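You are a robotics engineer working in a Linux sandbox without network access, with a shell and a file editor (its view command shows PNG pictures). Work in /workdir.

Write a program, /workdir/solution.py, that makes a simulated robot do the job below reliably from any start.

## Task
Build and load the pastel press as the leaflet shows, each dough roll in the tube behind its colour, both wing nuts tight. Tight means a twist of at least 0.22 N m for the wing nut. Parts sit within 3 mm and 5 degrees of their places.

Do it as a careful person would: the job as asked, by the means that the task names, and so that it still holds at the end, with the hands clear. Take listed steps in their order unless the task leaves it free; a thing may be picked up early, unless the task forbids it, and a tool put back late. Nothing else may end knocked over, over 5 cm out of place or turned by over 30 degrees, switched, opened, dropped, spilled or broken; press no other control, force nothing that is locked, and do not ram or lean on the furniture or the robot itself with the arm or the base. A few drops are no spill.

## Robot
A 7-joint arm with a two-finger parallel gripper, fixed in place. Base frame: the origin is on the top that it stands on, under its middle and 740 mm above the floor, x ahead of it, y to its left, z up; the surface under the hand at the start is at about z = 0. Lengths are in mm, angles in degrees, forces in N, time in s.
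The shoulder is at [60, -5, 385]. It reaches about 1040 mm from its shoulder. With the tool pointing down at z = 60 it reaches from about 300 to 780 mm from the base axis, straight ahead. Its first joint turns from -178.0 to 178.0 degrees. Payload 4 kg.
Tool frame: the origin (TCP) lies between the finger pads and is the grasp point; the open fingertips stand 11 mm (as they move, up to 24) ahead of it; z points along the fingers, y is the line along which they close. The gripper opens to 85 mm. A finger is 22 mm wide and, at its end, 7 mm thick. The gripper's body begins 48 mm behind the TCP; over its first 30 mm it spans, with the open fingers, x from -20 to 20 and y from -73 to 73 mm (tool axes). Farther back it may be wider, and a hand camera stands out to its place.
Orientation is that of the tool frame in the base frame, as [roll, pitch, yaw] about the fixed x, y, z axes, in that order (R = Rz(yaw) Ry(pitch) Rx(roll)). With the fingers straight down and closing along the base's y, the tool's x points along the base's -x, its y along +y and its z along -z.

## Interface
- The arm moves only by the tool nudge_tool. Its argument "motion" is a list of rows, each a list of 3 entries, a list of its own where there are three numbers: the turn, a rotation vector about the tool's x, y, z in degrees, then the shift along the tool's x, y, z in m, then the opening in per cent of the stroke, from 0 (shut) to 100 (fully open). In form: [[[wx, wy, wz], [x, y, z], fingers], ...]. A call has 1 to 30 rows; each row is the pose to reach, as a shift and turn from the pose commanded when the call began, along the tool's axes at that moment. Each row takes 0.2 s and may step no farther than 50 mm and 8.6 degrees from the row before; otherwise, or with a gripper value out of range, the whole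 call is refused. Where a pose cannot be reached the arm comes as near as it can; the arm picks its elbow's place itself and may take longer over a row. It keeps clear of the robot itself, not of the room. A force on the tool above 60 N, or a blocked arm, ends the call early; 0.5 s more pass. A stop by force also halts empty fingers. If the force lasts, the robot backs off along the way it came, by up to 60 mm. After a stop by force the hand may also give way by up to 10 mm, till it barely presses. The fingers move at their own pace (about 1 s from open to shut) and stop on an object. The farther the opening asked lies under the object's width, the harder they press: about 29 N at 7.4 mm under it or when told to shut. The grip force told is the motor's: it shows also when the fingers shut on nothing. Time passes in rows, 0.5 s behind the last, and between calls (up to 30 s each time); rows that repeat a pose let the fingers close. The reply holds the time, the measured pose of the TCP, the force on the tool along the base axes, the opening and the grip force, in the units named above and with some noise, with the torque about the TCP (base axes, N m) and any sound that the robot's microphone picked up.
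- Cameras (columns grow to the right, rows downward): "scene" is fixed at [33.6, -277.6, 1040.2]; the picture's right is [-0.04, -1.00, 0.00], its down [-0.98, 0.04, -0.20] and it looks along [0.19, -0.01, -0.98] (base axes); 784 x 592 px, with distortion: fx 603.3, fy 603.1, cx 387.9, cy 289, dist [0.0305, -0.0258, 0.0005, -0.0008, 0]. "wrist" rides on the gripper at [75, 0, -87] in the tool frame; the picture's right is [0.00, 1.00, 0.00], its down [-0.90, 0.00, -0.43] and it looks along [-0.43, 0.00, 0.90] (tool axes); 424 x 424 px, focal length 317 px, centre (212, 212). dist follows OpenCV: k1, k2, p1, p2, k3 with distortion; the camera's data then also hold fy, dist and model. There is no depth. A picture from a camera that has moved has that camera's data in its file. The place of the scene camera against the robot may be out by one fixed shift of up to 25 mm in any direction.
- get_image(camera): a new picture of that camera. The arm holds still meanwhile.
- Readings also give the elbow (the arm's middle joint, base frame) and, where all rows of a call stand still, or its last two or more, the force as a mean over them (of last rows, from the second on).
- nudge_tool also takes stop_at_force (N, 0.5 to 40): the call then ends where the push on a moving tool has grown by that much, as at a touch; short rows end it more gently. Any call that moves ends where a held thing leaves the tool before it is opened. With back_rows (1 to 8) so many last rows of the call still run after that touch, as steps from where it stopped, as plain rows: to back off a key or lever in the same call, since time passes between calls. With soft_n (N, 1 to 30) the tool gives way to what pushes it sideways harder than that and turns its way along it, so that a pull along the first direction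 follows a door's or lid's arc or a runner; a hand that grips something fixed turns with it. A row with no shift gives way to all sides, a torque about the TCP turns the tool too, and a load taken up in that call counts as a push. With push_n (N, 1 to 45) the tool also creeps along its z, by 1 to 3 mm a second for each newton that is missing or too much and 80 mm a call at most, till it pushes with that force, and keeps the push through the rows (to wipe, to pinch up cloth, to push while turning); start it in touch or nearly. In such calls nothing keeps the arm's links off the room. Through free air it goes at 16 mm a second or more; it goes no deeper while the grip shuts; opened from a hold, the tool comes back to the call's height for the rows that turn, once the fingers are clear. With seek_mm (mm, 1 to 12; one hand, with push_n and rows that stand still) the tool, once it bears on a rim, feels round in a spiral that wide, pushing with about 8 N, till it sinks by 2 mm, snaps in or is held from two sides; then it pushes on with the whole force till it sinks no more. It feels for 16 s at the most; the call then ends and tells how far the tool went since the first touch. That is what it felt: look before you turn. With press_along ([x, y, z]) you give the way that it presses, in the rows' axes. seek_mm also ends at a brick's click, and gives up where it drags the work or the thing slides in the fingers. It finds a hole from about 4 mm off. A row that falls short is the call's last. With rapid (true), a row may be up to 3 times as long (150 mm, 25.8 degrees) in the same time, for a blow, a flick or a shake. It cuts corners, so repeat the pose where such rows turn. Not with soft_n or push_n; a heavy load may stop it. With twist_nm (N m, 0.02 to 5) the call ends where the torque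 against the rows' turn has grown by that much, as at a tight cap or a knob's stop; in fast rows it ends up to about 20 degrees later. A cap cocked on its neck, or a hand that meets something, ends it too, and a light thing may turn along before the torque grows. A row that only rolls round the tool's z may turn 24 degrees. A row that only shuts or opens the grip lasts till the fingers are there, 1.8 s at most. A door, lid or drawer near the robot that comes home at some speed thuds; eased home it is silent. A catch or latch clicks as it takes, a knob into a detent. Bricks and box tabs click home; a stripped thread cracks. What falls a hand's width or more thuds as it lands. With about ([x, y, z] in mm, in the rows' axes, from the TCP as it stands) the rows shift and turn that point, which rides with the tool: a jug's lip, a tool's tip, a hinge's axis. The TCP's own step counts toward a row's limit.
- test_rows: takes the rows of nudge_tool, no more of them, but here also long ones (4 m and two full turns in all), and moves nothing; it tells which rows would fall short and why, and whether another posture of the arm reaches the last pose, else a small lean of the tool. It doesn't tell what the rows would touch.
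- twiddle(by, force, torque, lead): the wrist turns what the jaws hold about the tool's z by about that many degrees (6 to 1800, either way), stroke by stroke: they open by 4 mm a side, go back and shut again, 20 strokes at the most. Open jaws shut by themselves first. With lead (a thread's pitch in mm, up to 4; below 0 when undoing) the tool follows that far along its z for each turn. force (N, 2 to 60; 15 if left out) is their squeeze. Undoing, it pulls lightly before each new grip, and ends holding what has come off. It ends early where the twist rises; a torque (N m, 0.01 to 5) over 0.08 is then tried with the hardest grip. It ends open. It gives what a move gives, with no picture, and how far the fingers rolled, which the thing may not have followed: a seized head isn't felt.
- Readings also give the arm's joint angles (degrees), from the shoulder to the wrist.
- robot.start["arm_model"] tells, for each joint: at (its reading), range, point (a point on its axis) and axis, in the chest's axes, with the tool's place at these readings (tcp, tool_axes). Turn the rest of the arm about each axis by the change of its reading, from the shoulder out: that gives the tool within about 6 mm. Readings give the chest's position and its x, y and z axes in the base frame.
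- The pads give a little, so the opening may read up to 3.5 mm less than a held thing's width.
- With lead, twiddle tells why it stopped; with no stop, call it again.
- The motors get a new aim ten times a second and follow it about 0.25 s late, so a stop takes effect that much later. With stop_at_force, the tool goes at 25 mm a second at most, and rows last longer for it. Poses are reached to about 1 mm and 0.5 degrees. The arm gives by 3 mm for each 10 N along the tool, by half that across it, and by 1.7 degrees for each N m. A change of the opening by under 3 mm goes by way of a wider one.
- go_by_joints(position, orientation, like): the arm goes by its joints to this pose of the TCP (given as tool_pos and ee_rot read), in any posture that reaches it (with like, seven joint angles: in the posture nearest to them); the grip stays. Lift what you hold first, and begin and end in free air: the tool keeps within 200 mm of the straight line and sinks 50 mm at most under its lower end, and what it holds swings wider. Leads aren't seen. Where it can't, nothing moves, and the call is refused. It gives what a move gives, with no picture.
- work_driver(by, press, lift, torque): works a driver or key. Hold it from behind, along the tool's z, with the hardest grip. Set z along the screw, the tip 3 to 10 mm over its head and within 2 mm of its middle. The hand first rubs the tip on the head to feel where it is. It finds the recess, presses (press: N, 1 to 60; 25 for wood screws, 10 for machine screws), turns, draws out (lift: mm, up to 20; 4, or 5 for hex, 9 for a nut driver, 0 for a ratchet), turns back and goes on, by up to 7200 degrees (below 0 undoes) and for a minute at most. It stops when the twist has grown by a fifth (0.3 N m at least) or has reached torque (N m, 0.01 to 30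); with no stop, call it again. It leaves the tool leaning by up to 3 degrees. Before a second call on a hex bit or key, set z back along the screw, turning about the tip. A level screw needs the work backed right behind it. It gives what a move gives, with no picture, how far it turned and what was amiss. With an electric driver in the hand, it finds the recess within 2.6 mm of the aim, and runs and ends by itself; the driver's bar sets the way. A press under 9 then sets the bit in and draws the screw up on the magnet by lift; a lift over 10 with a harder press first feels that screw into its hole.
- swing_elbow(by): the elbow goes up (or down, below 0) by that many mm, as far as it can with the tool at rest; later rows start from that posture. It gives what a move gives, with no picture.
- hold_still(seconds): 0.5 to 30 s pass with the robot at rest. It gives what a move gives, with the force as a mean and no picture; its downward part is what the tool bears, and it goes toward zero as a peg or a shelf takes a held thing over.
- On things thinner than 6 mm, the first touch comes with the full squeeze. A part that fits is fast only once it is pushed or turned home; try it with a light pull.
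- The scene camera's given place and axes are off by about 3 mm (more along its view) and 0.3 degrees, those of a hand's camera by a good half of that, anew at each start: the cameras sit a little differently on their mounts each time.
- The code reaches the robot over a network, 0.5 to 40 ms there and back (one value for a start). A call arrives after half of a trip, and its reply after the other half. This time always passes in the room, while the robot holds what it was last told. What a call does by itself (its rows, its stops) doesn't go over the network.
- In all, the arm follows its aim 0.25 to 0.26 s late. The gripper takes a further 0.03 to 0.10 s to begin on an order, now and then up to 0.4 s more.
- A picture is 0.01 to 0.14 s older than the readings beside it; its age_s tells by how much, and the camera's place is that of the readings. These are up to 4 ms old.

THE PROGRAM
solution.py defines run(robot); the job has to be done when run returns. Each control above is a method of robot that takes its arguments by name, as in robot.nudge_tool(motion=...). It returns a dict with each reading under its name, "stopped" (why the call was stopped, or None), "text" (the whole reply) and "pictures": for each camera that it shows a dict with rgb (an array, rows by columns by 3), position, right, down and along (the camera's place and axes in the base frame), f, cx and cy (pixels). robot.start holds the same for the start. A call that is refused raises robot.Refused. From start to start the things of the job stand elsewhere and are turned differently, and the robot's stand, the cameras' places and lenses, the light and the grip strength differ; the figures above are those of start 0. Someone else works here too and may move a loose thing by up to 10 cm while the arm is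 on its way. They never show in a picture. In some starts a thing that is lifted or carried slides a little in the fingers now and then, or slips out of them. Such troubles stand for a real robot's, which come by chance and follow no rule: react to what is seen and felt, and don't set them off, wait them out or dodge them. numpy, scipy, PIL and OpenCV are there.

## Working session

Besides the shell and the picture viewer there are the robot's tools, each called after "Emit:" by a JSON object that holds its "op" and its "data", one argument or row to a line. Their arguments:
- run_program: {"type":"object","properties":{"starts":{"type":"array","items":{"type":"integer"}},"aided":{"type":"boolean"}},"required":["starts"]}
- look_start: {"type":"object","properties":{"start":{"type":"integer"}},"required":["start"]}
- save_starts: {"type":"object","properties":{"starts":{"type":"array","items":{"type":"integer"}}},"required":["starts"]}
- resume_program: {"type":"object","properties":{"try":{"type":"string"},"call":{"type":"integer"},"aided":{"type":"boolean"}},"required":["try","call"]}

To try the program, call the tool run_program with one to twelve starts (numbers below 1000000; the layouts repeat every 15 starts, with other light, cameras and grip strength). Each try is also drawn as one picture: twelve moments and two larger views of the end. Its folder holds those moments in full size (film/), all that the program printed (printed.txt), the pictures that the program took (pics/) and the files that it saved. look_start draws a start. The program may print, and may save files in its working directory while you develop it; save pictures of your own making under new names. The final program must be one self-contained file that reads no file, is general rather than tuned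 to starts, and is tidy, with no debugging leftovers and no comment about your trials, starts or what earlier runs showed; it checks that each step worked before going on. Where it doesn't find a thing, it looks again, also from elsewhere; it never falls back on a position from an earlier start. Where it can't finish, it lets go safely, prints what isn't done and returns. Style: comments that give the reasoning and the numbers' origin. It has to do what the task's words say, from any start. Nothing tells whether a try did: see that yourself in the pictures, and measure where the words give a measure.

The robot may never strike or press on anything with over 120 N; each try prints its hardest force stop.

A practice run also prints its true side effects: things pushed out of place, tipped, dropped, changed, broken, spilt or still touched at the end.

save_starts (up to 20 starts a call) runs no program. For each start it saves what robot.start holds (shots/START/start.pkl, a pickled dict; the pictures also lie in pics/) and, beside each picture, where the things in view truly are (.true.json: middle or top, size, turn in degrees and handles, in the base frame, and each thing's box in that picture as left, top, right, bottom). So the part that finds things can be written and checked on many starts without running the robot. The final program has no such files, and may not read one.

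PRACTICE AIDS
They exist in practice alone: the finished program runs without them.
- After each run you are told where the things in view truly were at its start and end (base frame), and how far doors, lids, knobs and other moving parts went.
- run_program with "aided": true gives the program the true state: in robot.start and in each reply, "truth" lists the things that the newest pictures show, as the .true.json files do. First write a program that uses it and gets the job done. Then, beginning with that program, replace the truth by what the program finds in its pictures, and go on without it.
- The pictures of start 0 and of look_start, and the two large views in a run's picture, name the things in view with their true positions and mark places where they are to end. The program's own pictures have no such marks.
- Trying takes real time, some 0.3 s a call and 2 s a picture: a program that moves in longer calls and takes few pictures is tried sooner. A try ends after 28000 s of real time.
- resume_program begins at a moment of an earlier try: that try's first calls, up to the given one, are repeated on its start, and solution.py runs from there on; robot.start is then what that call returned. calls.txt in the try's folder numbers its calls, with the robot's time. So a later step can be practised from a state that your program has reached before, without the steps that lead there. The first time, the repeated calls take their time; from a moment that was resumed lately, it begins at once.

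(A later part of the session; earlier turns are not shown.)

```bash
cd /workdir && cat src/40_kinematics.py src/50_arm.py src/55_room.py
```

```text
# ---------------------------------------------------------------------------
# The arm's geometry, for judging poses and ways before they are tried.
# ---------------------------------------------------------------------------

class Kinematics:
    """The arm with its elbow straight up (third joint at 0), which has a closed-form solution."""

    def __init__(self, model, chest):
        self.range = np.array(model["range"], float)
        points, axes = np.array(model["point"]) + chest, unit(np.array(model["axis"]))
        tool = pose(np.array(model["tcp"]) + chest, np.array(model["tool_axes"]).T)
        # Turn every joint back to 0, where the arm stands straight up.
        T, upright = np.eye(4), []
        for point, axis, reading in zip(points, axes, model["at"]):
            upright.append(apply(T, point))
            T = T @ pose(point) @ turn(axis, -reading) @ pose(-point)
        tool = T @ tool
        self.shoulder = np.array([*upright[0][:2], upright[1][2]])
        self.upper_arm = upright[3][2] - upright[1][2]
        self.forearm = upright[5][2] - upright[3][2]
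        self.hand = tool[2, 3] - upright[5][2]
        self.sideways = upright[5][1] - upright[0][1]
        self.flange = turn(Z, heading(tool[:3, 0]))

    def joints(self, T):
        """Joint angles for a tool pose, or None where the arm is too short or too long for it."""
        shape = self.shape(T)
        if shape is None:
            return None
        bearing, pitch, elbow, ahead, aside, twist = shape
        fifth, sixth = self.wrist(ahead, aside)
        return np.array([bearing, pitch, 0, elbow, fifth, sixth, twist - fifth])

    @staticmethod
    def wrist(ahead, aside):
        """The fifth and sixth joints for a bend of the wrist."""
        way, bend = heading((ahead, aside)), math.hypot(ahead, aside)
        if abs(way) > 115:
            way, bend = way - math.copysign(180, way), -bend
        # A slight bend to the side is made by swinging the elbow, not by whirling the fifth joint.
        return way * min(abs(bend) / 20, 1), bend

    def shape(self, T):
        """The angles of shoulder and elbow, the wrist's bend ahead and aside, and its twist.

        Unlike the joints, these change smoothly where the wrist is straight.
        """
        x, y, z = (T[:3, 3] - self.hand * T[:3, 2] - self.shoulder).tolist()
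        out = math.sqrt(max(x * x + y * y - self.sideways ** 2, 1.0))
        a, b = self.upper_arm, self.forearm
        cosine = (out * out + z * z - a * a - b * b) / (2 * a * b)
        if abs(cosine) >= 1:
            return None
        elbow = math.acos(cosine)
        pitch = math.atan2(out, z) - math.atan2(b * math.sin(elbow), a + b * cosine)
        bearing = math.atan2(y, x) - math.atan2(self.sideways, out)
        c, s, C, S = math.cos(bearing), math.sin(bearing), math.cos(pitch + elbow), math.sin(pitch + elbow)
        forearm = np.array([[C * c, C * s, -S], [-s, c, 0], [S * c, S * s, C]])
        R = (forearm @ T[:3, :3] @ self.flange[:3, :3].T).tolist()
        sine = math.hypot(R[0][2], R[1][2]) + 1e-9
        scale = heading((R[2][2], sine)) / sine
        ahead, aside = R[0][2] * scale, -R[1][2] * scale
        fifth = self.wrist(ahead, aside)[0]
        last = (heading((R[0][0] + R[1][1], R[0][1] - R[1][0])) - fifth + 180) % 360 - 180
        return [math.degrees(bearing), math.degrees(pitch), math.degrees(elbow), ahead, aside, fifth + last]

    def tool(self, shape):
        bearing, pitch, elbow, ahead, aside, twist = shape
        T = pose(self.shoulder) @ turn(Z, bearing) @ turn(Y, pitch) @ shift(0, self.sideways, self.upper_arm)
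        T = T @ turn(Y, elbow) @ shift(0, 0, self.forearm) @ turn((aside, ahead, 0))
        return T @ turn(Z, -twist) @ shift(0, 0, self.hand) @ self.flange

    def slack(self, T):
        """Degrees left to the nearest joint limit or to a straight elbow; below 0 if none."""
        q = self.joints(T)
        if q is None:
            return -90.0
        # Near full stretch 20 degrees of the elbow are only 11 mm; a folded one gives 5 mm a degree.
        # From 85 degrees on, the elbow has to dodge the stand's pole, which uses up range of the last joint.
        dodge = max(q[0] - 85, 0)
        return min(150 + q[0], 0.4 * (135 - q[0]), q[3] - 20, 3 * (self.range[3, 1] - 2 - q[3]),
                   self.range[5, 1] - 6 - abs(q[5]), self.range[6, 1] - 8 - abs(q[6]) - 2 * dodge)

    def centred(self, T):
        """The tool's pose rolled so that the last joint is in the middle of its range."""
        joints = self.joints(T)
        return T if joints is None else T @ turn(Z, joints[6])


# ---------------------------------------------------------------------------
# Moving: poses in the base frame are turned into rows for the robot.
# ---------------------------------------------------------------------------

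class Trouble(Exception):
    """A step did not work out; it may be tried again."""


def straight(A, B, step=25.0):
    """Poses from A (left out) to B, that many mm and at most 8 degrees apart."""
    move, rotation = difference(A, B)
    n = int(max(np.linalg.norm(move) / step, np.linalg.norm(rotation) / 8) + 0.999) or 1
    return [A @ pose(move * k / n) @ turn(rotation, k / n) for k in range(1, n + 1)]


class Arm:
    """The robot, with its newest readings."""

    def __init__(self, robot):
        self.robot = robot
        start = robot.start
        self.kinematics = Kinematics(start["arm_model"], np.array(start["chest position"]))
        self.lens = View(start["pictures"]["wrist"])
        self.correction = np.eye(4)     # of the hand camera's given pose
        self.cast = 0.0                 # of its colours
        # The tool's reading lies a fixed fraction of a mm off the frame of the camera's poses.
        self.offset = self.lens.tool[:3, 3] - start["tool_pos"]
        self.read(start)
        self.asked = min(self.opening, STROKE)
        self.aim = self.T               # where the motors' present order takes a free tool
        self.axes = self.T[:3, :3]      # of that order itself, along which the rows count

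    def read(self, reply):
        axes = Rotation.from_euler("xyz", reply["ee_rot"], degrees=True).as_matrix()
        self.T = pose(reply["tool_pos"] + self.offset, axes)
        self.opening = reply["grip_width"]
        self.force = np.array(reply.get("mean force", reply["contact_force"]))
        self.torque = np.array(reply["wrist_torque"])
        self.joints = np.array(reply["joint angles"])
        self.stopped = reply["stopped"]

    def nudge(self, rows, **options):
        """One call of rows (turn, shift in mm), with the fingers left as they were asked."""
        motion = [[list(map(float, rotation)), [float(v) / 1000 for v in move], 100 * self.asked / STROKE]
                  for rotation, move in rows]
        try:
            self.read(self.robot.nudge_tool(motion=motion, **options))
        except self.robot.Refused as refusal:
            raise Trouble(f"a move was refused: {refusal}") from refusal

    def call(self, poses, **options):
        """One call through the poses. True if the last one was reached."""
        self.nudge([(difference(self.aim, T)[1], (T - self.aim)[:3, 3] @ self.axes) for T in poses], **options)
        return self.arrive(poses[-1], self.axes @ self.aim[:3, :3].T @ poses[-1][:3, :3])

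    def arrive(self, goal, axes):
        miss, twist = (np.linalg.norm(v) for v in difference(goal, self.T))
        if self.stopped or miss > 6 or twist > 3:
            self.aim, self.axes = self.T, self.T[:3, :3]
            return False
        # A move ends with a steady error and a fresh one of about 0.4 mm. Taking over less than
        # half of each small miss learns the first without chasing the second.
        self.aim, self.axes = between(goal, self.T, 0.4 if miss < 1.8 else 0.8), axes
        return True

    def yield_to(self, rows, **options):
        """A call in which something holds the tool, so that a miss says nothing about the arm."""
        self.nudge(rows, **options)
        self.aim, self.axes = self.T, self.T[:3, :3]

    def roll(self, degrees, step, **options):
        """Rolls the tool about its z by up to 180 degrees, that many a row; gives how far it came."""
        before, n = self.T, int(abs(degrees) / step + 0.999)
        self.yield_to([(degrees * min(k / n, 1) * Z, 0 * Z) for k in range(1, n + 3)], **options)
        return (difference(before, self.T)[1][2] - degrees / 2 + 180) % 360 - 180 + degrees / 2

    def by_joints(self, T):
        """Goes to T in the posture that the ways are planned with; rows let the elbow drift."""
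        angles = Rotation.from_matrix(T[:3, :3]).as_euler("xyz", degrees=True)
        self.read(self.robot.go_by_joints(position=list(T[:3, 3] - self.offset), orientation=list(angles),
                                          like=list(self.kinematics.joints(T))))
        return self.arrive(T, T[:3, :3])

    def follow(self, poses, **options):
        """Goes through any number of poses and comes to rest; False if stopped on the way."""
        while poses:
            # Taking over a miss must not make the first row too long, and a turn vector ends at 180.
            poses = straight(self.aim, poses[0], 48) + poses[1:]
            n = 1
            while n < min(len(poses), 28) and np.linalg.norm(difference(self.aim, poses[n])[1]) < 165:
                n += 1
            # The last row is held, so that the arm is at rest when the readings are taken.
            if not self.call(poses[:n] + [poses[n - 1]] * 2, **options):
                return False
            poses = poses[n:]
        return True

    def line(self, T, step=25.0, **options):
        return self.follow(straight(self.aim, T, step), **options)

    def set_fingers(self, opening):
        opens, self.asked = opening > self.opening, float(np.clip(opening, 0, STROKE))
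        self.nudge([(0 * Z, 0 * Z)] * 2)
        if opens:
            self.aim = pose(self.T[:3, 3], self.aim[:3, :3])     # the tool is free now

    def picture(self, camera="wrist"):
        view = View(self.robot.get_image(camera=camera)["pictures"][camera])
        if camera == "wrist":
            view.T = view.given @ self.correction
            view.remove_cast(self.cast)
            view.hand = hand_in_view(view.tool, self.opening)
        return view


# ---------------------------------------------------------------------------
# The room: what stands where, whether the hand fits, and ways from pose to pose.
# ---------------------------------------------------------------------------

SAFE_LEVEL = BOARD_TOP + STUD_TOP + 25    # over the studs, wherever the press may have been put

# The robot's own stand: plate, pedestal, pole with its flange, and the arm's column.
STAND = [box((-95, 122), (-133, 217), (67, 101)), cylinder(113, (0, 67)),
         cylinder(45, (100, 1500), -58, 170), cylinder(50, (100, 440), 60, 0)]
TABLE = box((-3000, 3000), (-3000, 3000), (-100, 0))
# In the board's frame. Till they are seen, leaflets are taken to lean back from 50 mm behind it all along.
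WALL = box((-1500, 1500), (345, 500), (0, 1500))
LEAFLETS = box((-1500, 1500), (0, 340), (-250, 0)).moved(shift(0, 165, 0) @ turn(X, 53))


def clustered(points, spare):
    """The points and their spare room in bunches of 12 neighbours, with a ball round each bunch."""
    bunches, pending = [], [np.arange(len(points))]
    while pending:
        members = pending.pop()
        if len(members) <= 12:
            bunches.append(np.resize(members, 12))
        else:
            order = members[np.argsort(points[members, np.ptp(points[members], axis=0).argmax()])]
            pending += np.split(order, [12 * -(-len(order) // 24)])
    points, spare = points[bunches], spare[bunches]
    middles = points.mean(1)
    return points, spare, middles, (np.linalg.norm(points - middles[:, None], axis=2) + spare).max(1)


@lru_cache(maxsize=None)
def hand_bunches(opening):
    fingers = np.vstack([s.surface(4.5) for s in finger_solids(opening)])
    body = np.vstack([s.surface(10.0 if s.half[2] < 50 else 25.0) for s in body_solids(opening)])
    # The body's measures are less sure than the fingers', and its points lie farther apart: 4 mm spare.
    return clustered(np.vstack([fingers, body]), np.r_[np.zeros(len(fingers)), np.full(len(body), 4.0)])


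@lru_cache(maxsize=None)
def part_bunches(model):
    return clustered(model.surface, np.zeros(len(model.surface)))


class Load:
    """The hand at one opening and what it holds, as bunches of points in the tool frame."""

    def __init__(self, opening, thing=None, grip=None):
        self.thing, bunches = thing, hand_bunches(round(opening))
        if thing is not None:
            points, spare, middles, radii = part_bunches(thing.model)
            carried = apply(inverse(grip), points), spare, apply(inverse(grip), middles), radii
            bunches = map(np.concatenate, zip(bunches, carried))
        self.points, self.spare, self.middles, self.radii = bunches

    def lowest(self, T):
        return (self.points.reshape(-1, 3) @ T[2, :3]).min() + T[2, 3]


class Room:
    def __init__(self, kinematics):
        self.kinematics = kinematics
        self.fixed = STAND + [TABLE]
        self.things = []
        self.board = self.rack = self.clutter = None
        self.press = []         # the base, and the parts that have been put on it

    def set_board(self, T):
        self.things = [t for t in self.things if t is not self.board]
        self.board = Thing(BOARD, T)
        self.things.append(self.board)
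        self.fixed = STAND + [TABLE, WALL.moved(T), LEAFLETS.moved(T)]

    def add(self, thing):
        self.things.append(thing)
        if thing.model is RACK:
            self.rack = thing
        if thing.model is BASE:
            self.press = [thing]

    def forget(self, thing):
        self.things = [t for t in self.things if t is not thing]
        self.press = [t for t in self.press if t is not thing]
        if thing is self.rack:
            self.rack = None

    def loose(self):
        return [t for t in self.things if t is not self.board and t not in self.press]

    def set_clutter(self, clutter):
        self.clutter = clutter
        self.fixed[-1] = clutter

    def move_press(self, T):
        motion = T @ inverse(self.press[0].T)
        for thing in self.press:
            thing.T = motion @ thing.T

    def levels(self, points, *but):
        """The height of what lies under each point, be it the table or a flat part."""
        heights = np.zeros(len(points))
        for thing in self.things:
            if thing not in but and thing.model.radius > 40:
                slab = thing.solids()[0]
                x, y, z = (slab.T[:3, i] for i in range(3))
                top = slab.T[:3, 3] + z * np.sign(z[2]) * slab.half[2]
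                level = top[2] - (points - top)[:, :2] @ z[:2] / z[2]
                on = np.c_[points[:, :2], level] - top
                over = (np.abs(on @ x) < slab.half[0]) & (np.abs(on @ y) < slab.half[1])
                heights = np.where(over, np.maximum(heights, level), heights)
        return heights

    def in_rack(self, thing):
        """Whether the thing stands in one of the rack's holes, which go right through."""
        if self.rack is None or abs(thing.T[2, 2]) < 0.9 or thing.model.name not in RACK_ROWS:
            return False
        x, y, _ = np.abs(apply(inverse(self.rack.T), thing.middle))
        return np.hypot(np.abs(x - np.array(RACK_COLUMNS)).min(), min(y, abs(y - RACK_ROWS["tube"]))) < 6

    def rack_top(self, thing):
        return self.rack.solids() if self.in_rack(thing) else []

    def solids(self, *but):
        return [s for t in self.things if t not in but for s in t.solids()]

    def gaps(self, poses, load, but, reach):
        """The room between the load at these poses and each solid that comes within reach of it."""
        poses = np.array(poses)
        axes, places = poses[:, :3, :3].transpose(0, 2, 1), poses[:, None, :3, 3]
        middles = load.middles @ axes + places
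        flat = np.ascontiguousarray(middles.reshape(-1, 3).T)
        low, high, radii = flat.min(1), flat.max(1), np.tile(load.radii, len(poses))
        for solid in self.fixed + self.solids(load.thing, *but):
            middle = solid.T[:3, 3]
            outside = np.maximum(np.maximum(low - middle, middle - high), 0)
            if math.sqrt(outside @ outside) < solid.radius + reach + 30:
                i, k = np.divmod(np.flatnonzero(solid.distance(flat.T) - radii < reach), len(load.radii))
                if len(i):
                    points = load.points[k] @ axes[i] + places[i]
                    yield (solid.distance(points.reshape(-1, 3)) - load.spare[k].ravel()).min()

    def gap(self, T, load, *but):
        """The room round the load, up to 10 mm."""
        return min([10, *self.gaps([T], load, but, 10)])

    def clear(self, poses, load, margin, *but):
        return all(gap >= margin for gap in self.gaps(poses, load, but, margin))

    def free(self, poses, load, margin, *but, slack=0):
        return all(self.kinematics.slack(T) > slack for T in poses) and self.clear(poses, load, margin, *but)

    def swing(self, A, B, step):
        """Poses from A to B with the joints turning evenly, which keeps them within their limits."""
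        a, b = self.kinematics.shape(A), self.kinematics.shape(B)
        if a is None or b is None:
            return straight(A, B, step)
        fine = [self.kinematics.tool(q) for q in np.linspace(a, b, 12)]
        longest = max(max(np.linalg.norm(move) / step, np.linalg.norm(rotation) / 7.5)
                      for move, rotation in map(difference, fine, fine[1:]))
        return [self.kinematics.tool(q) for q in np.linspace(a, b, int(11 * longest) + 2)[1:]]

    def way_up(self, T, load, level=SAFE_LEVEL):
        """Corners of a way from T to where the load is over that level, or None."""
        rise = level - load.lowest(T)
        if rise <= 0:
            return [T]
        # A pose that is already too near something, or a limit, may be left in any way that is no worse.
        margin, slack = min(self.gap(T, load), 8) - 1, min(self.kinematics.slack(T) - 1, 0)
        outward = heading(T[:3, 3] - self.kinematics.shoulder)
        # Straight up; else slanting, as close to the shoulder or far from it; else out from under
        # something first.
        for level_first, aside in ((0, 0), (0, 50), (0, 110), (1, 40), (1, 90), (1, 150)):
            for bearing in (0, 180, 45, -45, 90, -90, 135, -135)[:8 if aside else 1]:
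                side = pose(apply(turn(Z, outward + bearing), aside * X))
                corners = [T] + [side @ T] * level_first + [shift(0, 0, rise) @ side @ T]
                legs = (straight(A, B, 14) for A, B in zip(corners, corners[1:]))
                if (self.free(corners[-1:], load, 10, slack=slack)
                        and all(self.free(leg, load, margin, slack=slack) for leg in legs)):
                    return corners
        return None

    def way_across(self, A, B, load):
        """Corners of a way between two high poses, or None."""
        routes, a, b = [[A, B]], self.kinematics.shape(A), self.kinematics.shape(B)
        if a and b:
            # A wide swing may graze the wall or the stand's pole: then the arm is drawn in on the way.
            drawn_in = self.kinematics.tool([(a[0] + b[0]) / 2, 10, 100, 70, 0, (a[5] + b[5]) / 2])
            C, D = (self.kinematics.tool([0.75 * q[0], *q[1:]]) for q in (a, b))
            routes += [[A, drawn_in, B], [A, C, drawn_in, B], [A, drawn_in, D, B]]
        margin = min(self.gap(A, load) - 1, 8)
        for corners in routes:
            if all(self.clear(self.swing(C, D, 25), load, margin) for C, D in zip(corners, corners[1:])):
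                return corners
        return None

    def way(self, A, B, load, step):
        """Poses from A to B that keep the load clear of everything, or None."""
        if difference(A, B)[0] @ difference(A, B)[0] < 150 ** 2 or min(load.lowest(A), load.lowest(B)) > SAFE_LEVEL:
            direct = self.swing(A, B, 20)
            if self.clear(direct, load, 12):
                return self.swing(A, B, step)
        for level in SAFE_LEVEL + np.array([0, 60, 120]):
            up, down = self.way_up(A, load, level), self.way_up(B, load, level)
            across = up and down and self.way_across(up[-1], down[-1], load)
            if across:
                # The arm cuts corners by what it lags, a row or two, so each corner is held.
                poses = [P for C, D in zip(up, up[1:]) for P in straight(C, D, 25) + [D]]
                poses += [P for C, D in zip(across, across[1:]) for P in self.swing(C, D, step) + [D]]
                return poses + [P for C, D in zip(down[::-1], down[-2::-1]) for P in straight(C, D, 25) + [D]]
        return None
```

```bash
cd /workdir && cat src/65_hand.py src/70_looking.py
```

```text
# ---------------------------------------------------------------------------
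# The hand: moving through the room with or without a part.
# ---------------------------------------------------------------------------

class Hand:
    def __init__(self, arm, room):
        self.arm, self.room = arm, room
        self.held = None        # the thing between the fingers
        self.grip = None        # the tool's pose in that thing's frame
        self.face = None        # where the pads bear on it
        self.bumped = False     # whether it has met anything since it was gripped

    def load(self):
        return Load(self.arm.opening, self.held, self.grip)

    def holding(self):
        """Whether the part still keeps the fingers from closing as far as they were asked to."""
        return (self.held is not None and "left the tool" not in (self.arm.stopped or "")
                and self.arm.opening > self.arm.asked + 0.45 * self.face.squeeze)

    def mind_the_part(self):
        if self.held:
            self.held.T = self.arm.T @ inverse(self.grip)
            if not self.holding():
                raise Trouble(f"the {self.held} slipped out of the fingers")

    def travel(self, T, roughly=False):
        """Goes to a pose in free air, round whatever is known to be in the way."""
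        arm = self.arm
        for attempt in range(2 if roughly else 3):
            if attempt or self.drift() > 25:
                self.straighten()
            way = self.room.way(arm.aim, T, self.load(), 32 if self.held else 45)
            if way is None:
                snap('noway', T)  #dev
                raise Trouble("there is no free way")
            arrived = arm.follow(way)
            self.mind_the_part()
            if arrived:
                return
            note('travel short', arm.stopped, arm.joints)  #dev
            if arm.stopped:
                raise Trouble(f"the arm was {arm.stopped}")
        if not roughly:
            raise Trouble("the arm can't get there")

    def drift(self):
        """How far the arm's posture is from the one that the ways are planned with."""
        planned = self.room.kinematics.joints(self.arm.T)
        return 0 if planned is None else (np.abs(planned - self.arm.joints) * (0, 0, 0.55, 0, 0.55, 0, 1)).max()

    def rise(self, level):
        """Takes the hand and its load up over that level; False if that can't be done."""
        corners = self.room.way_up(self.arm.aim, self.load(), level)
        return corners is not None and all(self.arm.line(T) for T in corners[1:])

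    def straighten(self):
        """Takes the planned posture again, high up, since the tool may stray meanwhile."""
        note('straighten', self.arm.joints)  #dev
        arm = self.arm
        if self.rise(SAFE_LEVEL + 50):
            unwound = straight(arm.aim, arm.aim @ turn(Z, 0.4 * arm.joints[6]))
            if abs(arm.joints[6]) > 160 and self.room.clear(unwound, self.load(), 8):
                arm.follow(unwound)
            if self.room.kinematics.slack(arm.aim) > 0:
                try:
                    arm.by_joints(arm.aim)
                except arm.robot.Refused:
                    pass        # the present posture has to do
        self.mind_the_part()

    def feel(self, T, force, step):
        """Goes straight to T, that many mm a row; False if it met something with that force first."""
        arrived = self.arm.line(T, step, stop_at_force=force)
        self.mind_the_part()
        if not arrived and not self.arm.stopped:
            raise Trouble("the arm can't get there")
        return arrived

    def go(self, T, step=12.0):
        """Goes straight to T, where nothing should be in the way."""
        arrived = self.arm.line(T, step)
        self.mind_the_part()
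        if not arrived:
            raise Trouble(f"the arm was {self.arm.stopped}" if self.arm.stopped else "the arm can't get there")

    def let_go(self):
        """Opens the fingers just clear of the part, and draws them back along themselves."""
        self.arm.set_fingers(self.arm.opening + 9)
        self.held = None
        self.go(self.arm.T @ shift(0, 0, -45))

    def camera(self, T):
        """The hand camera as it would stand with the tool at T."""
        lens, hiding = self.arm.lens, hand_in_view(T, self.arm.opening)
        if self.held:
            hiding += [s.moved(T @ inverse(self.grip)) for s in self.held.model.solids]
        return Camera(T @ MOUNT, lens.focal, lens.centre, lens.size, hiding)

    def picture(self):
        """A picture from the hand camera, in which what the hand holds counts as part of the hand."""
        view = self.arm.picture()
        if self.held:
            self.held.T = view.tool @ inverse(self.grip)
            view.hand = view.hand + self.held.solids()
        return view

    def see_grip(self, view, lifted=True):
        """Measures how the part lies in the fingers; False if the view doesn't show it there.

        To the camera, a small part that sits lower looks much like one that sits farther back. So
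        its place along the pads is taken before it is lifted, and only how far it slid down after.
        A long part may swing by its own weight, a small one only when it is bumped.
        """
        thing, tool = self.held, view.tool
        hand, view.hand = view.hand, hand_in_view(tool, self.arm.opening)
        is_long = thing.model.radius > 40
        # Flat pads let it swing about the line that joins them; one taken askew may turn flat against them.
        askew = 0.2 + abs(angle_between(thing.T[:3, 2], tool[:3, 1]) - 90)
        if lifted:
            spread = (1.5 if is_long else 0.05, 0.2, 0.8, askew, 2 if is_long or self.bumped else 0.1, askew)
            down = unit(tool[2, 1] * tool[:3, 1] - Z)
            slips = [(slide * down, 0) for slide in np.arange(0, 16, 1.5)]
            if is_long or self.bumped:
                slides = (0, 3, 6, 9) if is_long else (-2, 0, 2)
                slips += [(slide * down, swing) for slide in slides for swing in (-12, -8, -4, 4, 8, 12)]
        else:
            spread = (1.0, 0.3, 0.5 if is_long else 0.05, askew, 0.1, 1 if is_long else 0.1)
            slips = [(x * tool[:3, 0], 0) for x in (0, -1.5, 1.5)]
        pads, options = apply(tool, (0, 0, 16)), []
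        hiding = [] if lifted else self.room.rack_top(thing)
        for n, (slide, swing) in enumerate(slips):
            T = moved_about(thing.T, pads, np.r_[slide, swing * tool[:3, 1]])
            T = fit([view], thing.model, T, spread, hiding, (4, 2.5, 1.5, 1.5), tool[:3, :3], pads)
            # Most often nothing has slipped, so anything else has to fit clearly better.
            options.append((support([view], thing.model, T, hiding)[0] - 0.07 * (n > 0), T))
        score, T = max(options, key=lambda option: option[0])
        note('in hand' if lifted else 'gripped', '%.2f %.2f'%(options[0][0], score), np.r_[difference(tool @ shift(0, 0, 16), T @ inverse(thing.T) @ tool @ shift(0, 0, 16))], truly(thing))  #dev
        show('hand', view, [Thing(thing.model, T)])  #dev
        view.hand = hand
        if score > 0.25:
            thing.T, self.grip = T, inverse(T) @ tool
        return score > 0.25


# ---------------------------------------------------------------------------
# Looking: where to hold the camera, and keeping track of where the things are.
# ---------------------------------------------------------------------------

# What there is to find, large parts first, since they hide and carry the small ones.
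PARTS = ([(model, None) for model in (BASE, RACK, BLOCK, BAR, SLAB)] + [(TUBE, None)] * 4
         + [(ROLL, colour) for colour in DOUGH] + [(RAM, None)] * 4 + [(NUT, None)] * 2)
# A part that is there scores 0.5 to 0.9, a chance likeness seldom over 0.4.
SURE, LIKELY = 0.43, 0.28
OVERVIEW = 390.0        # from this far a picture spans 520 mm, and a roll is 12 pixels thick
CLOSE = 210.0           # the fingertips are then still 75 mm from what is looked at
LEANS = (0, 12, 24, 36, 48)
# Places in the board's frame: those that cover its surroundings, and those between and beyond them.
SURVEY = ((300, 40), (0, 40), (-300, 40), (-300, -160), (0, -160), (300, -160))
WIDER = ((500, -200), (500, 100), (150, 110), (-150, 110), (-500, 100), (-500, -200), (-150, -260), (150, -260))


class Scout:
    def __init__(self, hand):
        self.hand, self.arm, self.room = hand, hand.arm, hand.room
        self.finder = Finder(self.room)
        self.reviews = 0
        self.mirages = []       # likenesses of parts that a close look didn't bear out

    def look(self, points, distance, hiding=(), unlike=(), wrist=None, leans=LEANS):
        """A picture of the points, leaning by as nearly the first of the leans as will do, or None.

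        It is taken from another side than the views in unlike, and with the last joint near wrist.
        """
        kinematics, target = self.room.kinematics, np.mean(points, 0)
        now, options = self.arm.joints, []
        sides = [unit(view.eye - target) for view in unlike]
        for lean in leans:
            for bearing in range(0, 360, 30) if lean else [0]:
                eye = pose(target) @ turn(Z, bearing) @ turn(Y, lean) @ shift(0, 0, distance)
                alike = sum(max(36 - angle_between(eye[:3, 2], side), 0) for side in sides)
                for roll in range(0, 360, 30):
                    T = eye @ turn(Z, roll) @ turn(X, 180) @ inverse(MOUNT)
                    slack = kinematics.slack(T)
                    if slack > 4:
                        q = kinematics.joints(T)
                        effort = 0.04 * np.abs(q - now).max() if wrist is None else 0.3 * abs(q[6] - wrist)
                        options.append((abs(lean - leans[0]) + 2 * alike + effort + 0.4 * max(20 - slack, 0), T))
        load, best = self.hand.load(), (np.inf, None)
        if not self.room.way_up(self.arm.aim, load):
            snap('noway', self.arm.aim)  #dev
            raise Trouble("there is no free way")
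        for cost, T in sorted(options, key=lambda option: option[0]):
            if cost >= best[0]:
                break
            cost += 80 * (1 - self.hand.camera(T).sees(points, hiding).mean())
            if cost < best[0] and self.room.free([T], load, 15) and self.room.way(self.arm.aim, T, load, 45):
                best = cost, T
        if best[1] is None:
            return None
        self.hand.travel(best[1], roughly=True)
        return self.hand.picture()

    def overview(self, places):
        """Pictures from high over these places; for one that the robot stands on, from beside it."""
        views = []
        for place in places:
            inward = unit((self.room.board.T[:3, 3] - place) * (1, 1, 0))
            steps = (place + way * inward for way in range(0, 400, 20))
            place = next((p for p in steps if STAND[0].distance(np.r_[p[:2], 85]) > 30), place)
            views.append(self.look(np.array([place]), OVERVIEW))
        return [view for view in views if view]

    def on_board(self, spots):
        return [apply(self.room.board.T, (x, y, 0)) for x, y in spots]

    def find_the_board(self):
        """Sets the board from the scene camera's pictures, moving the arm aside if it hides it."""
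        arm = self.arm
        view = View(arm.robot.start["pictures"]["scene"])
        # The wrist may start near its limit, where turning either way would look the same to the plans.
        arm.line(arm.aim @ turn(Z, 0.4 * arm.joints[6]))
        for bearing in (35, -35, 0, None):
            view.remove_cast(colour_cast([view]))
            T = find_board([view])
            if T is not None:
                return self.room.set_board(T)
            if bearing is not None:
                # Higher than anything on the table, and too close in to meet the wall.
                arm.follow(self.room.swing(arm.aim, turn(Z, bearing) @ shift(380, 0, 380) @ turn(X, 180), 40))
                view = arm.picture("scene")
        raise Trouble("the board isn't to be seen")

    def survey(self):
        """Finds everything, and how the hand camera sits on its mount. Gives views of the press."""
        room = self.room
        for thing in room.things:
            room.forget(thing)
        self.find_the_board()
        self.arm.cast = 0.0
        views = self.overview(self.on_board(SURVEY))
        if len(views) < 2:
            raise Trouble("the camera can't be brought over the board")
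        self.arm.cast = colour_cast(views)
        for view in views:
            view.remove_cast(self.arm.cast)
        T = find_board(views)
        if T is not None:
            room.set_board(T)
        self.take_stock(views, SURE)
        if not room.press:
            views += self.overview(self.on_board(WIDER))
            self.take_stock(views, LIKELY)
        if not room.press:
            raise Trouble("the press base isn't to be found")
        close = self.calibrate(views)
        self.complete(views + close)
        return views + close

    def review(self, near):
        """Looks over the table again, first round that place: what has gone is searched for."""
        room = self.room
        # Each time from other places, 55 mm round the first ones, in case something was hidden.
        self.reviews += 1
        aside = apply(turn(Z, 137 * self.reviews), 55 * X)
        places = [near * (1, 1, 0)] + [place + aside for place in self.on_board(SURVEY)]
        views = self.overview(places)
        views += self.measure_press()
        for thing in sorted(room.loose(), key=lambda t: -t.model.radius):
            showing = self.finder.facing(views, thing)
            if showing and self.finder.refine(showing, thing) < (SURE if thing.model.radius > 40 else LIKELY):
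                note('gone', thing)  #dev
                room.forget(thing)
        self.complete(views, aside)

    def complete(self, views, aside=0):
        """Finds the parts that are missing, looking farther round if need be."""
        self.take_stock(views, SURE)
        if self.missing():
            views = views + self.overview([place + aside for place in self.on_board(WIDER)])
            self.take_stock(views, LIKELY)
        self.room.set_clutter(Clutter(views, self.room))
        note('missing', [m.name for m, c in self.missing()], [(str(t), truly(t)) for t in self.room.loose() if wrong(t)])  #dev
        show('survey', views, self.room.things)  #dev

    def missing(self):
        parts = list(PARTS)
        for thing in self.room.things:
            if (thing.model, thing.colour) in parts:
                parts.remove((thing.model, thing.colour))
        # Once the rack is empty it is only in the way, and looks much like the board.
        if not any(model in (TUBE, ROLL) for model in [m for m, _ in parts] + [t.model for t in self.room.loose()]):
            parts = [part for part in parts if part[0] is not RACK]
        return parts

    def whole_map(self):
        return Map(self.room.board.T, (-720, 720), (-420, 280), 3)

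    def take_stock(self, views, least):
        """Adds the missing parts that the views show with at least that score."""
        missing = self.missing()
        for model, colour in dict.fromkeys(missing):
            wanted = missing.count((model, colour))
            for score, thing in self.finder.candidates(views, model, colour, self.whole_map(), wanted + 3):
                score -= 0.2 * sum(m.model is model and np.linalg.norm(m.middle - thing.middle) < 8 for m in self.mirages)
                if wanted and score > least and self.is_new(thing):
                    note('found', thing, round(score, 2), desc(thing.T))  #dev
                    self.room.add(thing)
                    wanted -= 1

    def is_new(self, thing):
        """Whether the thing's place isn't taken by something known."""
        core = apply(thing.T, thing.model.middle + 0.5 * (thing.model.surface[::5] - thing.model.middle))
        solids = STAND + self.room.solids(self.room.board, self.room.rack)
        return np.mean(np.min([solid.distance(core) for solid in solids], 0) < 0) < 0.2

    def around_press(self, wrists):
        """Views of the press from different sides, with the last joint near these angles."""
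        base, views = self.room.press[0], []
        points = apply(base.T, [(x, y, z) for x in STUDS for y, z in ((-55, 10), (55, 10), (0, STUD_TOP))])
        for wrist in wrists:
            view = self.look(points, 300, STAND, views, wrist)
            views += [view] if view else []
        return views

    def calibrate(self, survey):
        """Fits the camera's mount to the large parts, seen with the hand turned well apart."""
        room = self.room
        views = self.around_press((-100, 0, 100))
        base, large = room.press[0], [t for t in room.things if t.model.radius > 40 and t is not room.board]
        for _ in range(2):
            spreads = [self.finder.rested(thing)[1] for thing in large]
            base.T = fit_tall(survey + views, BASE, base.T, spreads[large.index(base)], self.finder.others(base))[0]
            self.arm.correction = calibrate(survey + views, large + [room.board], spreads + [(3, 3, 0.01, 0.01, 0.01, 1)])
            note('mount', *difference(np.eye(4), self.arm.correction), 'base', desc(base.T))  #dev
        for thing in room.things:
            if thing.model.radius < 40:
                self.finder.refine(self.finder.facing(survey + views, thing), thing)
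        return views

    def look_at(self, thing, unlike=(), leans=LEANS):
        points = apply(thing.T, thing.model.surface)
        points = points[points[:, 2] > points[:, 2].max() - 8]
        view = self.look(points[::len(points) // 40 + 1], CLOSE + 0.7 * thing.model.radius,
                         self.finder.others(thing), unlike, leans=leans)
        if view is None:
            raise Trouble(f"the camera can't be brought to the {thing}")
        return view

    def confirm(self, thing):
        """Measures the thing in close views from two sides; it is forgotten if they don't show it."""
        views = []
        for least in (LIKELY, SURE - 0.08):
            views.append(self.look_at(thing, views))
            score = self.finder.refine(views, thing, (9, 6, 4, 2, 1.5, 1.5))
            note('confirm', thing, score, truly(thing))  #dev
            if score < least:
                show('unconfirmed', views, [thing])  #dev
                self.doubt(thing)
                raise Trouble(f"the {thing} isn't where it was")

    def doubt(self, thing):
        """Forgets a thing that may have been a chance likeness, and with it the ground it seemed to hide."""
        self.mirages.append(thing)
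        self.room.forget(thing)
        self.room.clutter.is_trusted = False

    def see_press(self, view):
        """Follows the press as it creeps on the table; False if the view doesn't show it there."""
        room, group = self.room, Group(self.room.press)
        others = STAND + room.solids(room.board, room.rack, self.hand.held, *room.press)
        # One view tells its height and tilt far less well than they are known.
        T = fit([view], group, room.press[0].T, (1, 1, 0.01, 0.01, 0.01, 0.7), others, (6, 4, 2, 1.5, 1.5))
        score = support([view], group, T, others)[0]
        note('press', round(score, 2), np.r_[difference(room.press[0].T, T)][[0, 1, 5]], truly(room.press[0]))  #dev
        if score > 0.45:
            room.move_press(T)
        return score > 0.45

    def fit_press(self, views, T):
        """The base's best pose near T in the views and its support, with its parts riding on it."""
        room, base = self.room, self.room.press[0]
        riders = [s.moved(T @ inverse(base.T)) for t in room.press[1:] for s in t.solids()]
        others = STAND + riders + room.solids(room.board, room.rack, self.hand.held, *room.press)
        return fit_tall(views, BASE, T, (4, 4, 2, 2, 2, 4), others)

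    def measure_press(self):
        """Takes the press's pose anew from three sides, after finding it if need be. Gives the views."""
        room, base = self.room, self.room.press[0]
        for places in ((), SURVEY, WIDER, None):
            views = self.around_press((None, None, None))
            T, score = self.fit_press(views, base.T) if len(views) > 1 else (base.T, 0)
            note('measure press', round(score, 2), desc(T), np.r_[difference(base.T, T)])  #dev
            if score > 0.55:
                room.move_press(T)
                return views
            if places is not None:
                views += self.overview(self.on_board(places))
                things, room.things = room.things, [t for t in room.things if t not in room.press]
                seeds = self.finder.seeds(views, BASE, None, self.whole_map(), 2)
                poses = [T for seed in seeds for T in self.finder.leanings(BASE, seed)]
                room.things = things
                fits = [self.fit_press(views, T) for T in poses] + [(base.T, 0.45)]
                room.move_press(max(fits, key=lambda entry: entry[1])[0])
        raise Trouble("the press isn't to be found")

    def read_chips(self, views):
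        """The colours of the chips in front of the bores: each of the four dough colours is on one."""
        base, votes = self.room.press[0], np.zeros((len(BORES), len(DOUGH)))
        for view, (i, x) in product(views, enumerate(BORES)):
            points = apply(base.T, [(x + u, CHIP_Y + v, PLATE_TOP + 1) for u in (-8, 0, 8) for v in (-3, 0, 3)])
            pixels = view.project(points[view.sees(points, self.finder.others(None))])
            votes[i] += [view.sample(pixels, view.likeness((colour,))).sum() for colour in DOUGH]
        bores, colours = optimize.linear_sum_assignment(votes, maximize=True)
        note('chips', [DOUGH[k] for k in colours], votes[bores, colours], votes.sum(1))  #dev
        # Three chips that are read beyond doubt leave no choice for the fourth.
        if np.sort(votes[bores, colours])[1] < 4:
            raise Trouble("the colour chips can't be read")
        return [DOUGH[k] for k in colours]

    def shows_roll(self, roll):
        """Whether the roll's top is seen 17 mm down its tube."""
        # From straight above, an empty tube's floor passes for white; aslant, its brass wall for yellow.
        leans, colour = ((17, 21), "pale") if roll.colour == "white" else ((0, 6, 12, 17, 21), roll.colour)
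        view = self.look_at(roll, leans=leans)
        self.see_press(view)
        top = apply(roll.T, np.vstack([circle(0, 0, ROLL.size[2], r)[0] for r in (2, 3.5, 5)]))
        mouth = apply(inverse(roll.T), top + (view.eye - top) * (TUBE_TOP - ROLL_TOP) / (view.eye - top)[:, 2:])
        pixels = view.project(top[np.hypot(mouth[:, 0], mouth[:, 1]) < 6])
        score = view.sample(pixels, view.likeness((colour,))).sum() / (len(pixels) + 1)
        note('check', roll, score, len(pixels), np.median(view.sample(pixels, view.tone), 0))  #dev
        show('check', view, [])  #dev
        return score > 0.3

    def shows_seated(self, part, sides):
        """Whether views from that many sides show the part in its place in the press. It is measured."""
        views, seat = [], part.T
        for _ in range(sides):
            # Straight from above, a tube shows only a glaring rim.
            views.append(self.look_at(part, views, (24, 12, 36, 48) if part.model.is_round else LEANS))
            self.see_press(views[-1])
        spread = (1, 1, 0.1, 0.05, 0.05, 1) if sides == 1 else (1, 1, 1.5, 1.5, 1.5, 1)
        part.T = fit(views, part.model, seat, spread, self.finder.others(part))
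        score, (move, rotation) = self.finder.score(views, part), difference(seat, part.T)
        note('check', part, score, np.r_[move, rotation], truly(part))  #dev
        show('check', views, [part])  #dev
        part.T = seat @ flat_pose(*move[:2], 0, rotation[2])
        return score > 0.35 and np.hypot(*move[:2]) < 3 and abs(move[2]) < 1.6 and np.hypot(*rotation[:2]) < 2.5
```

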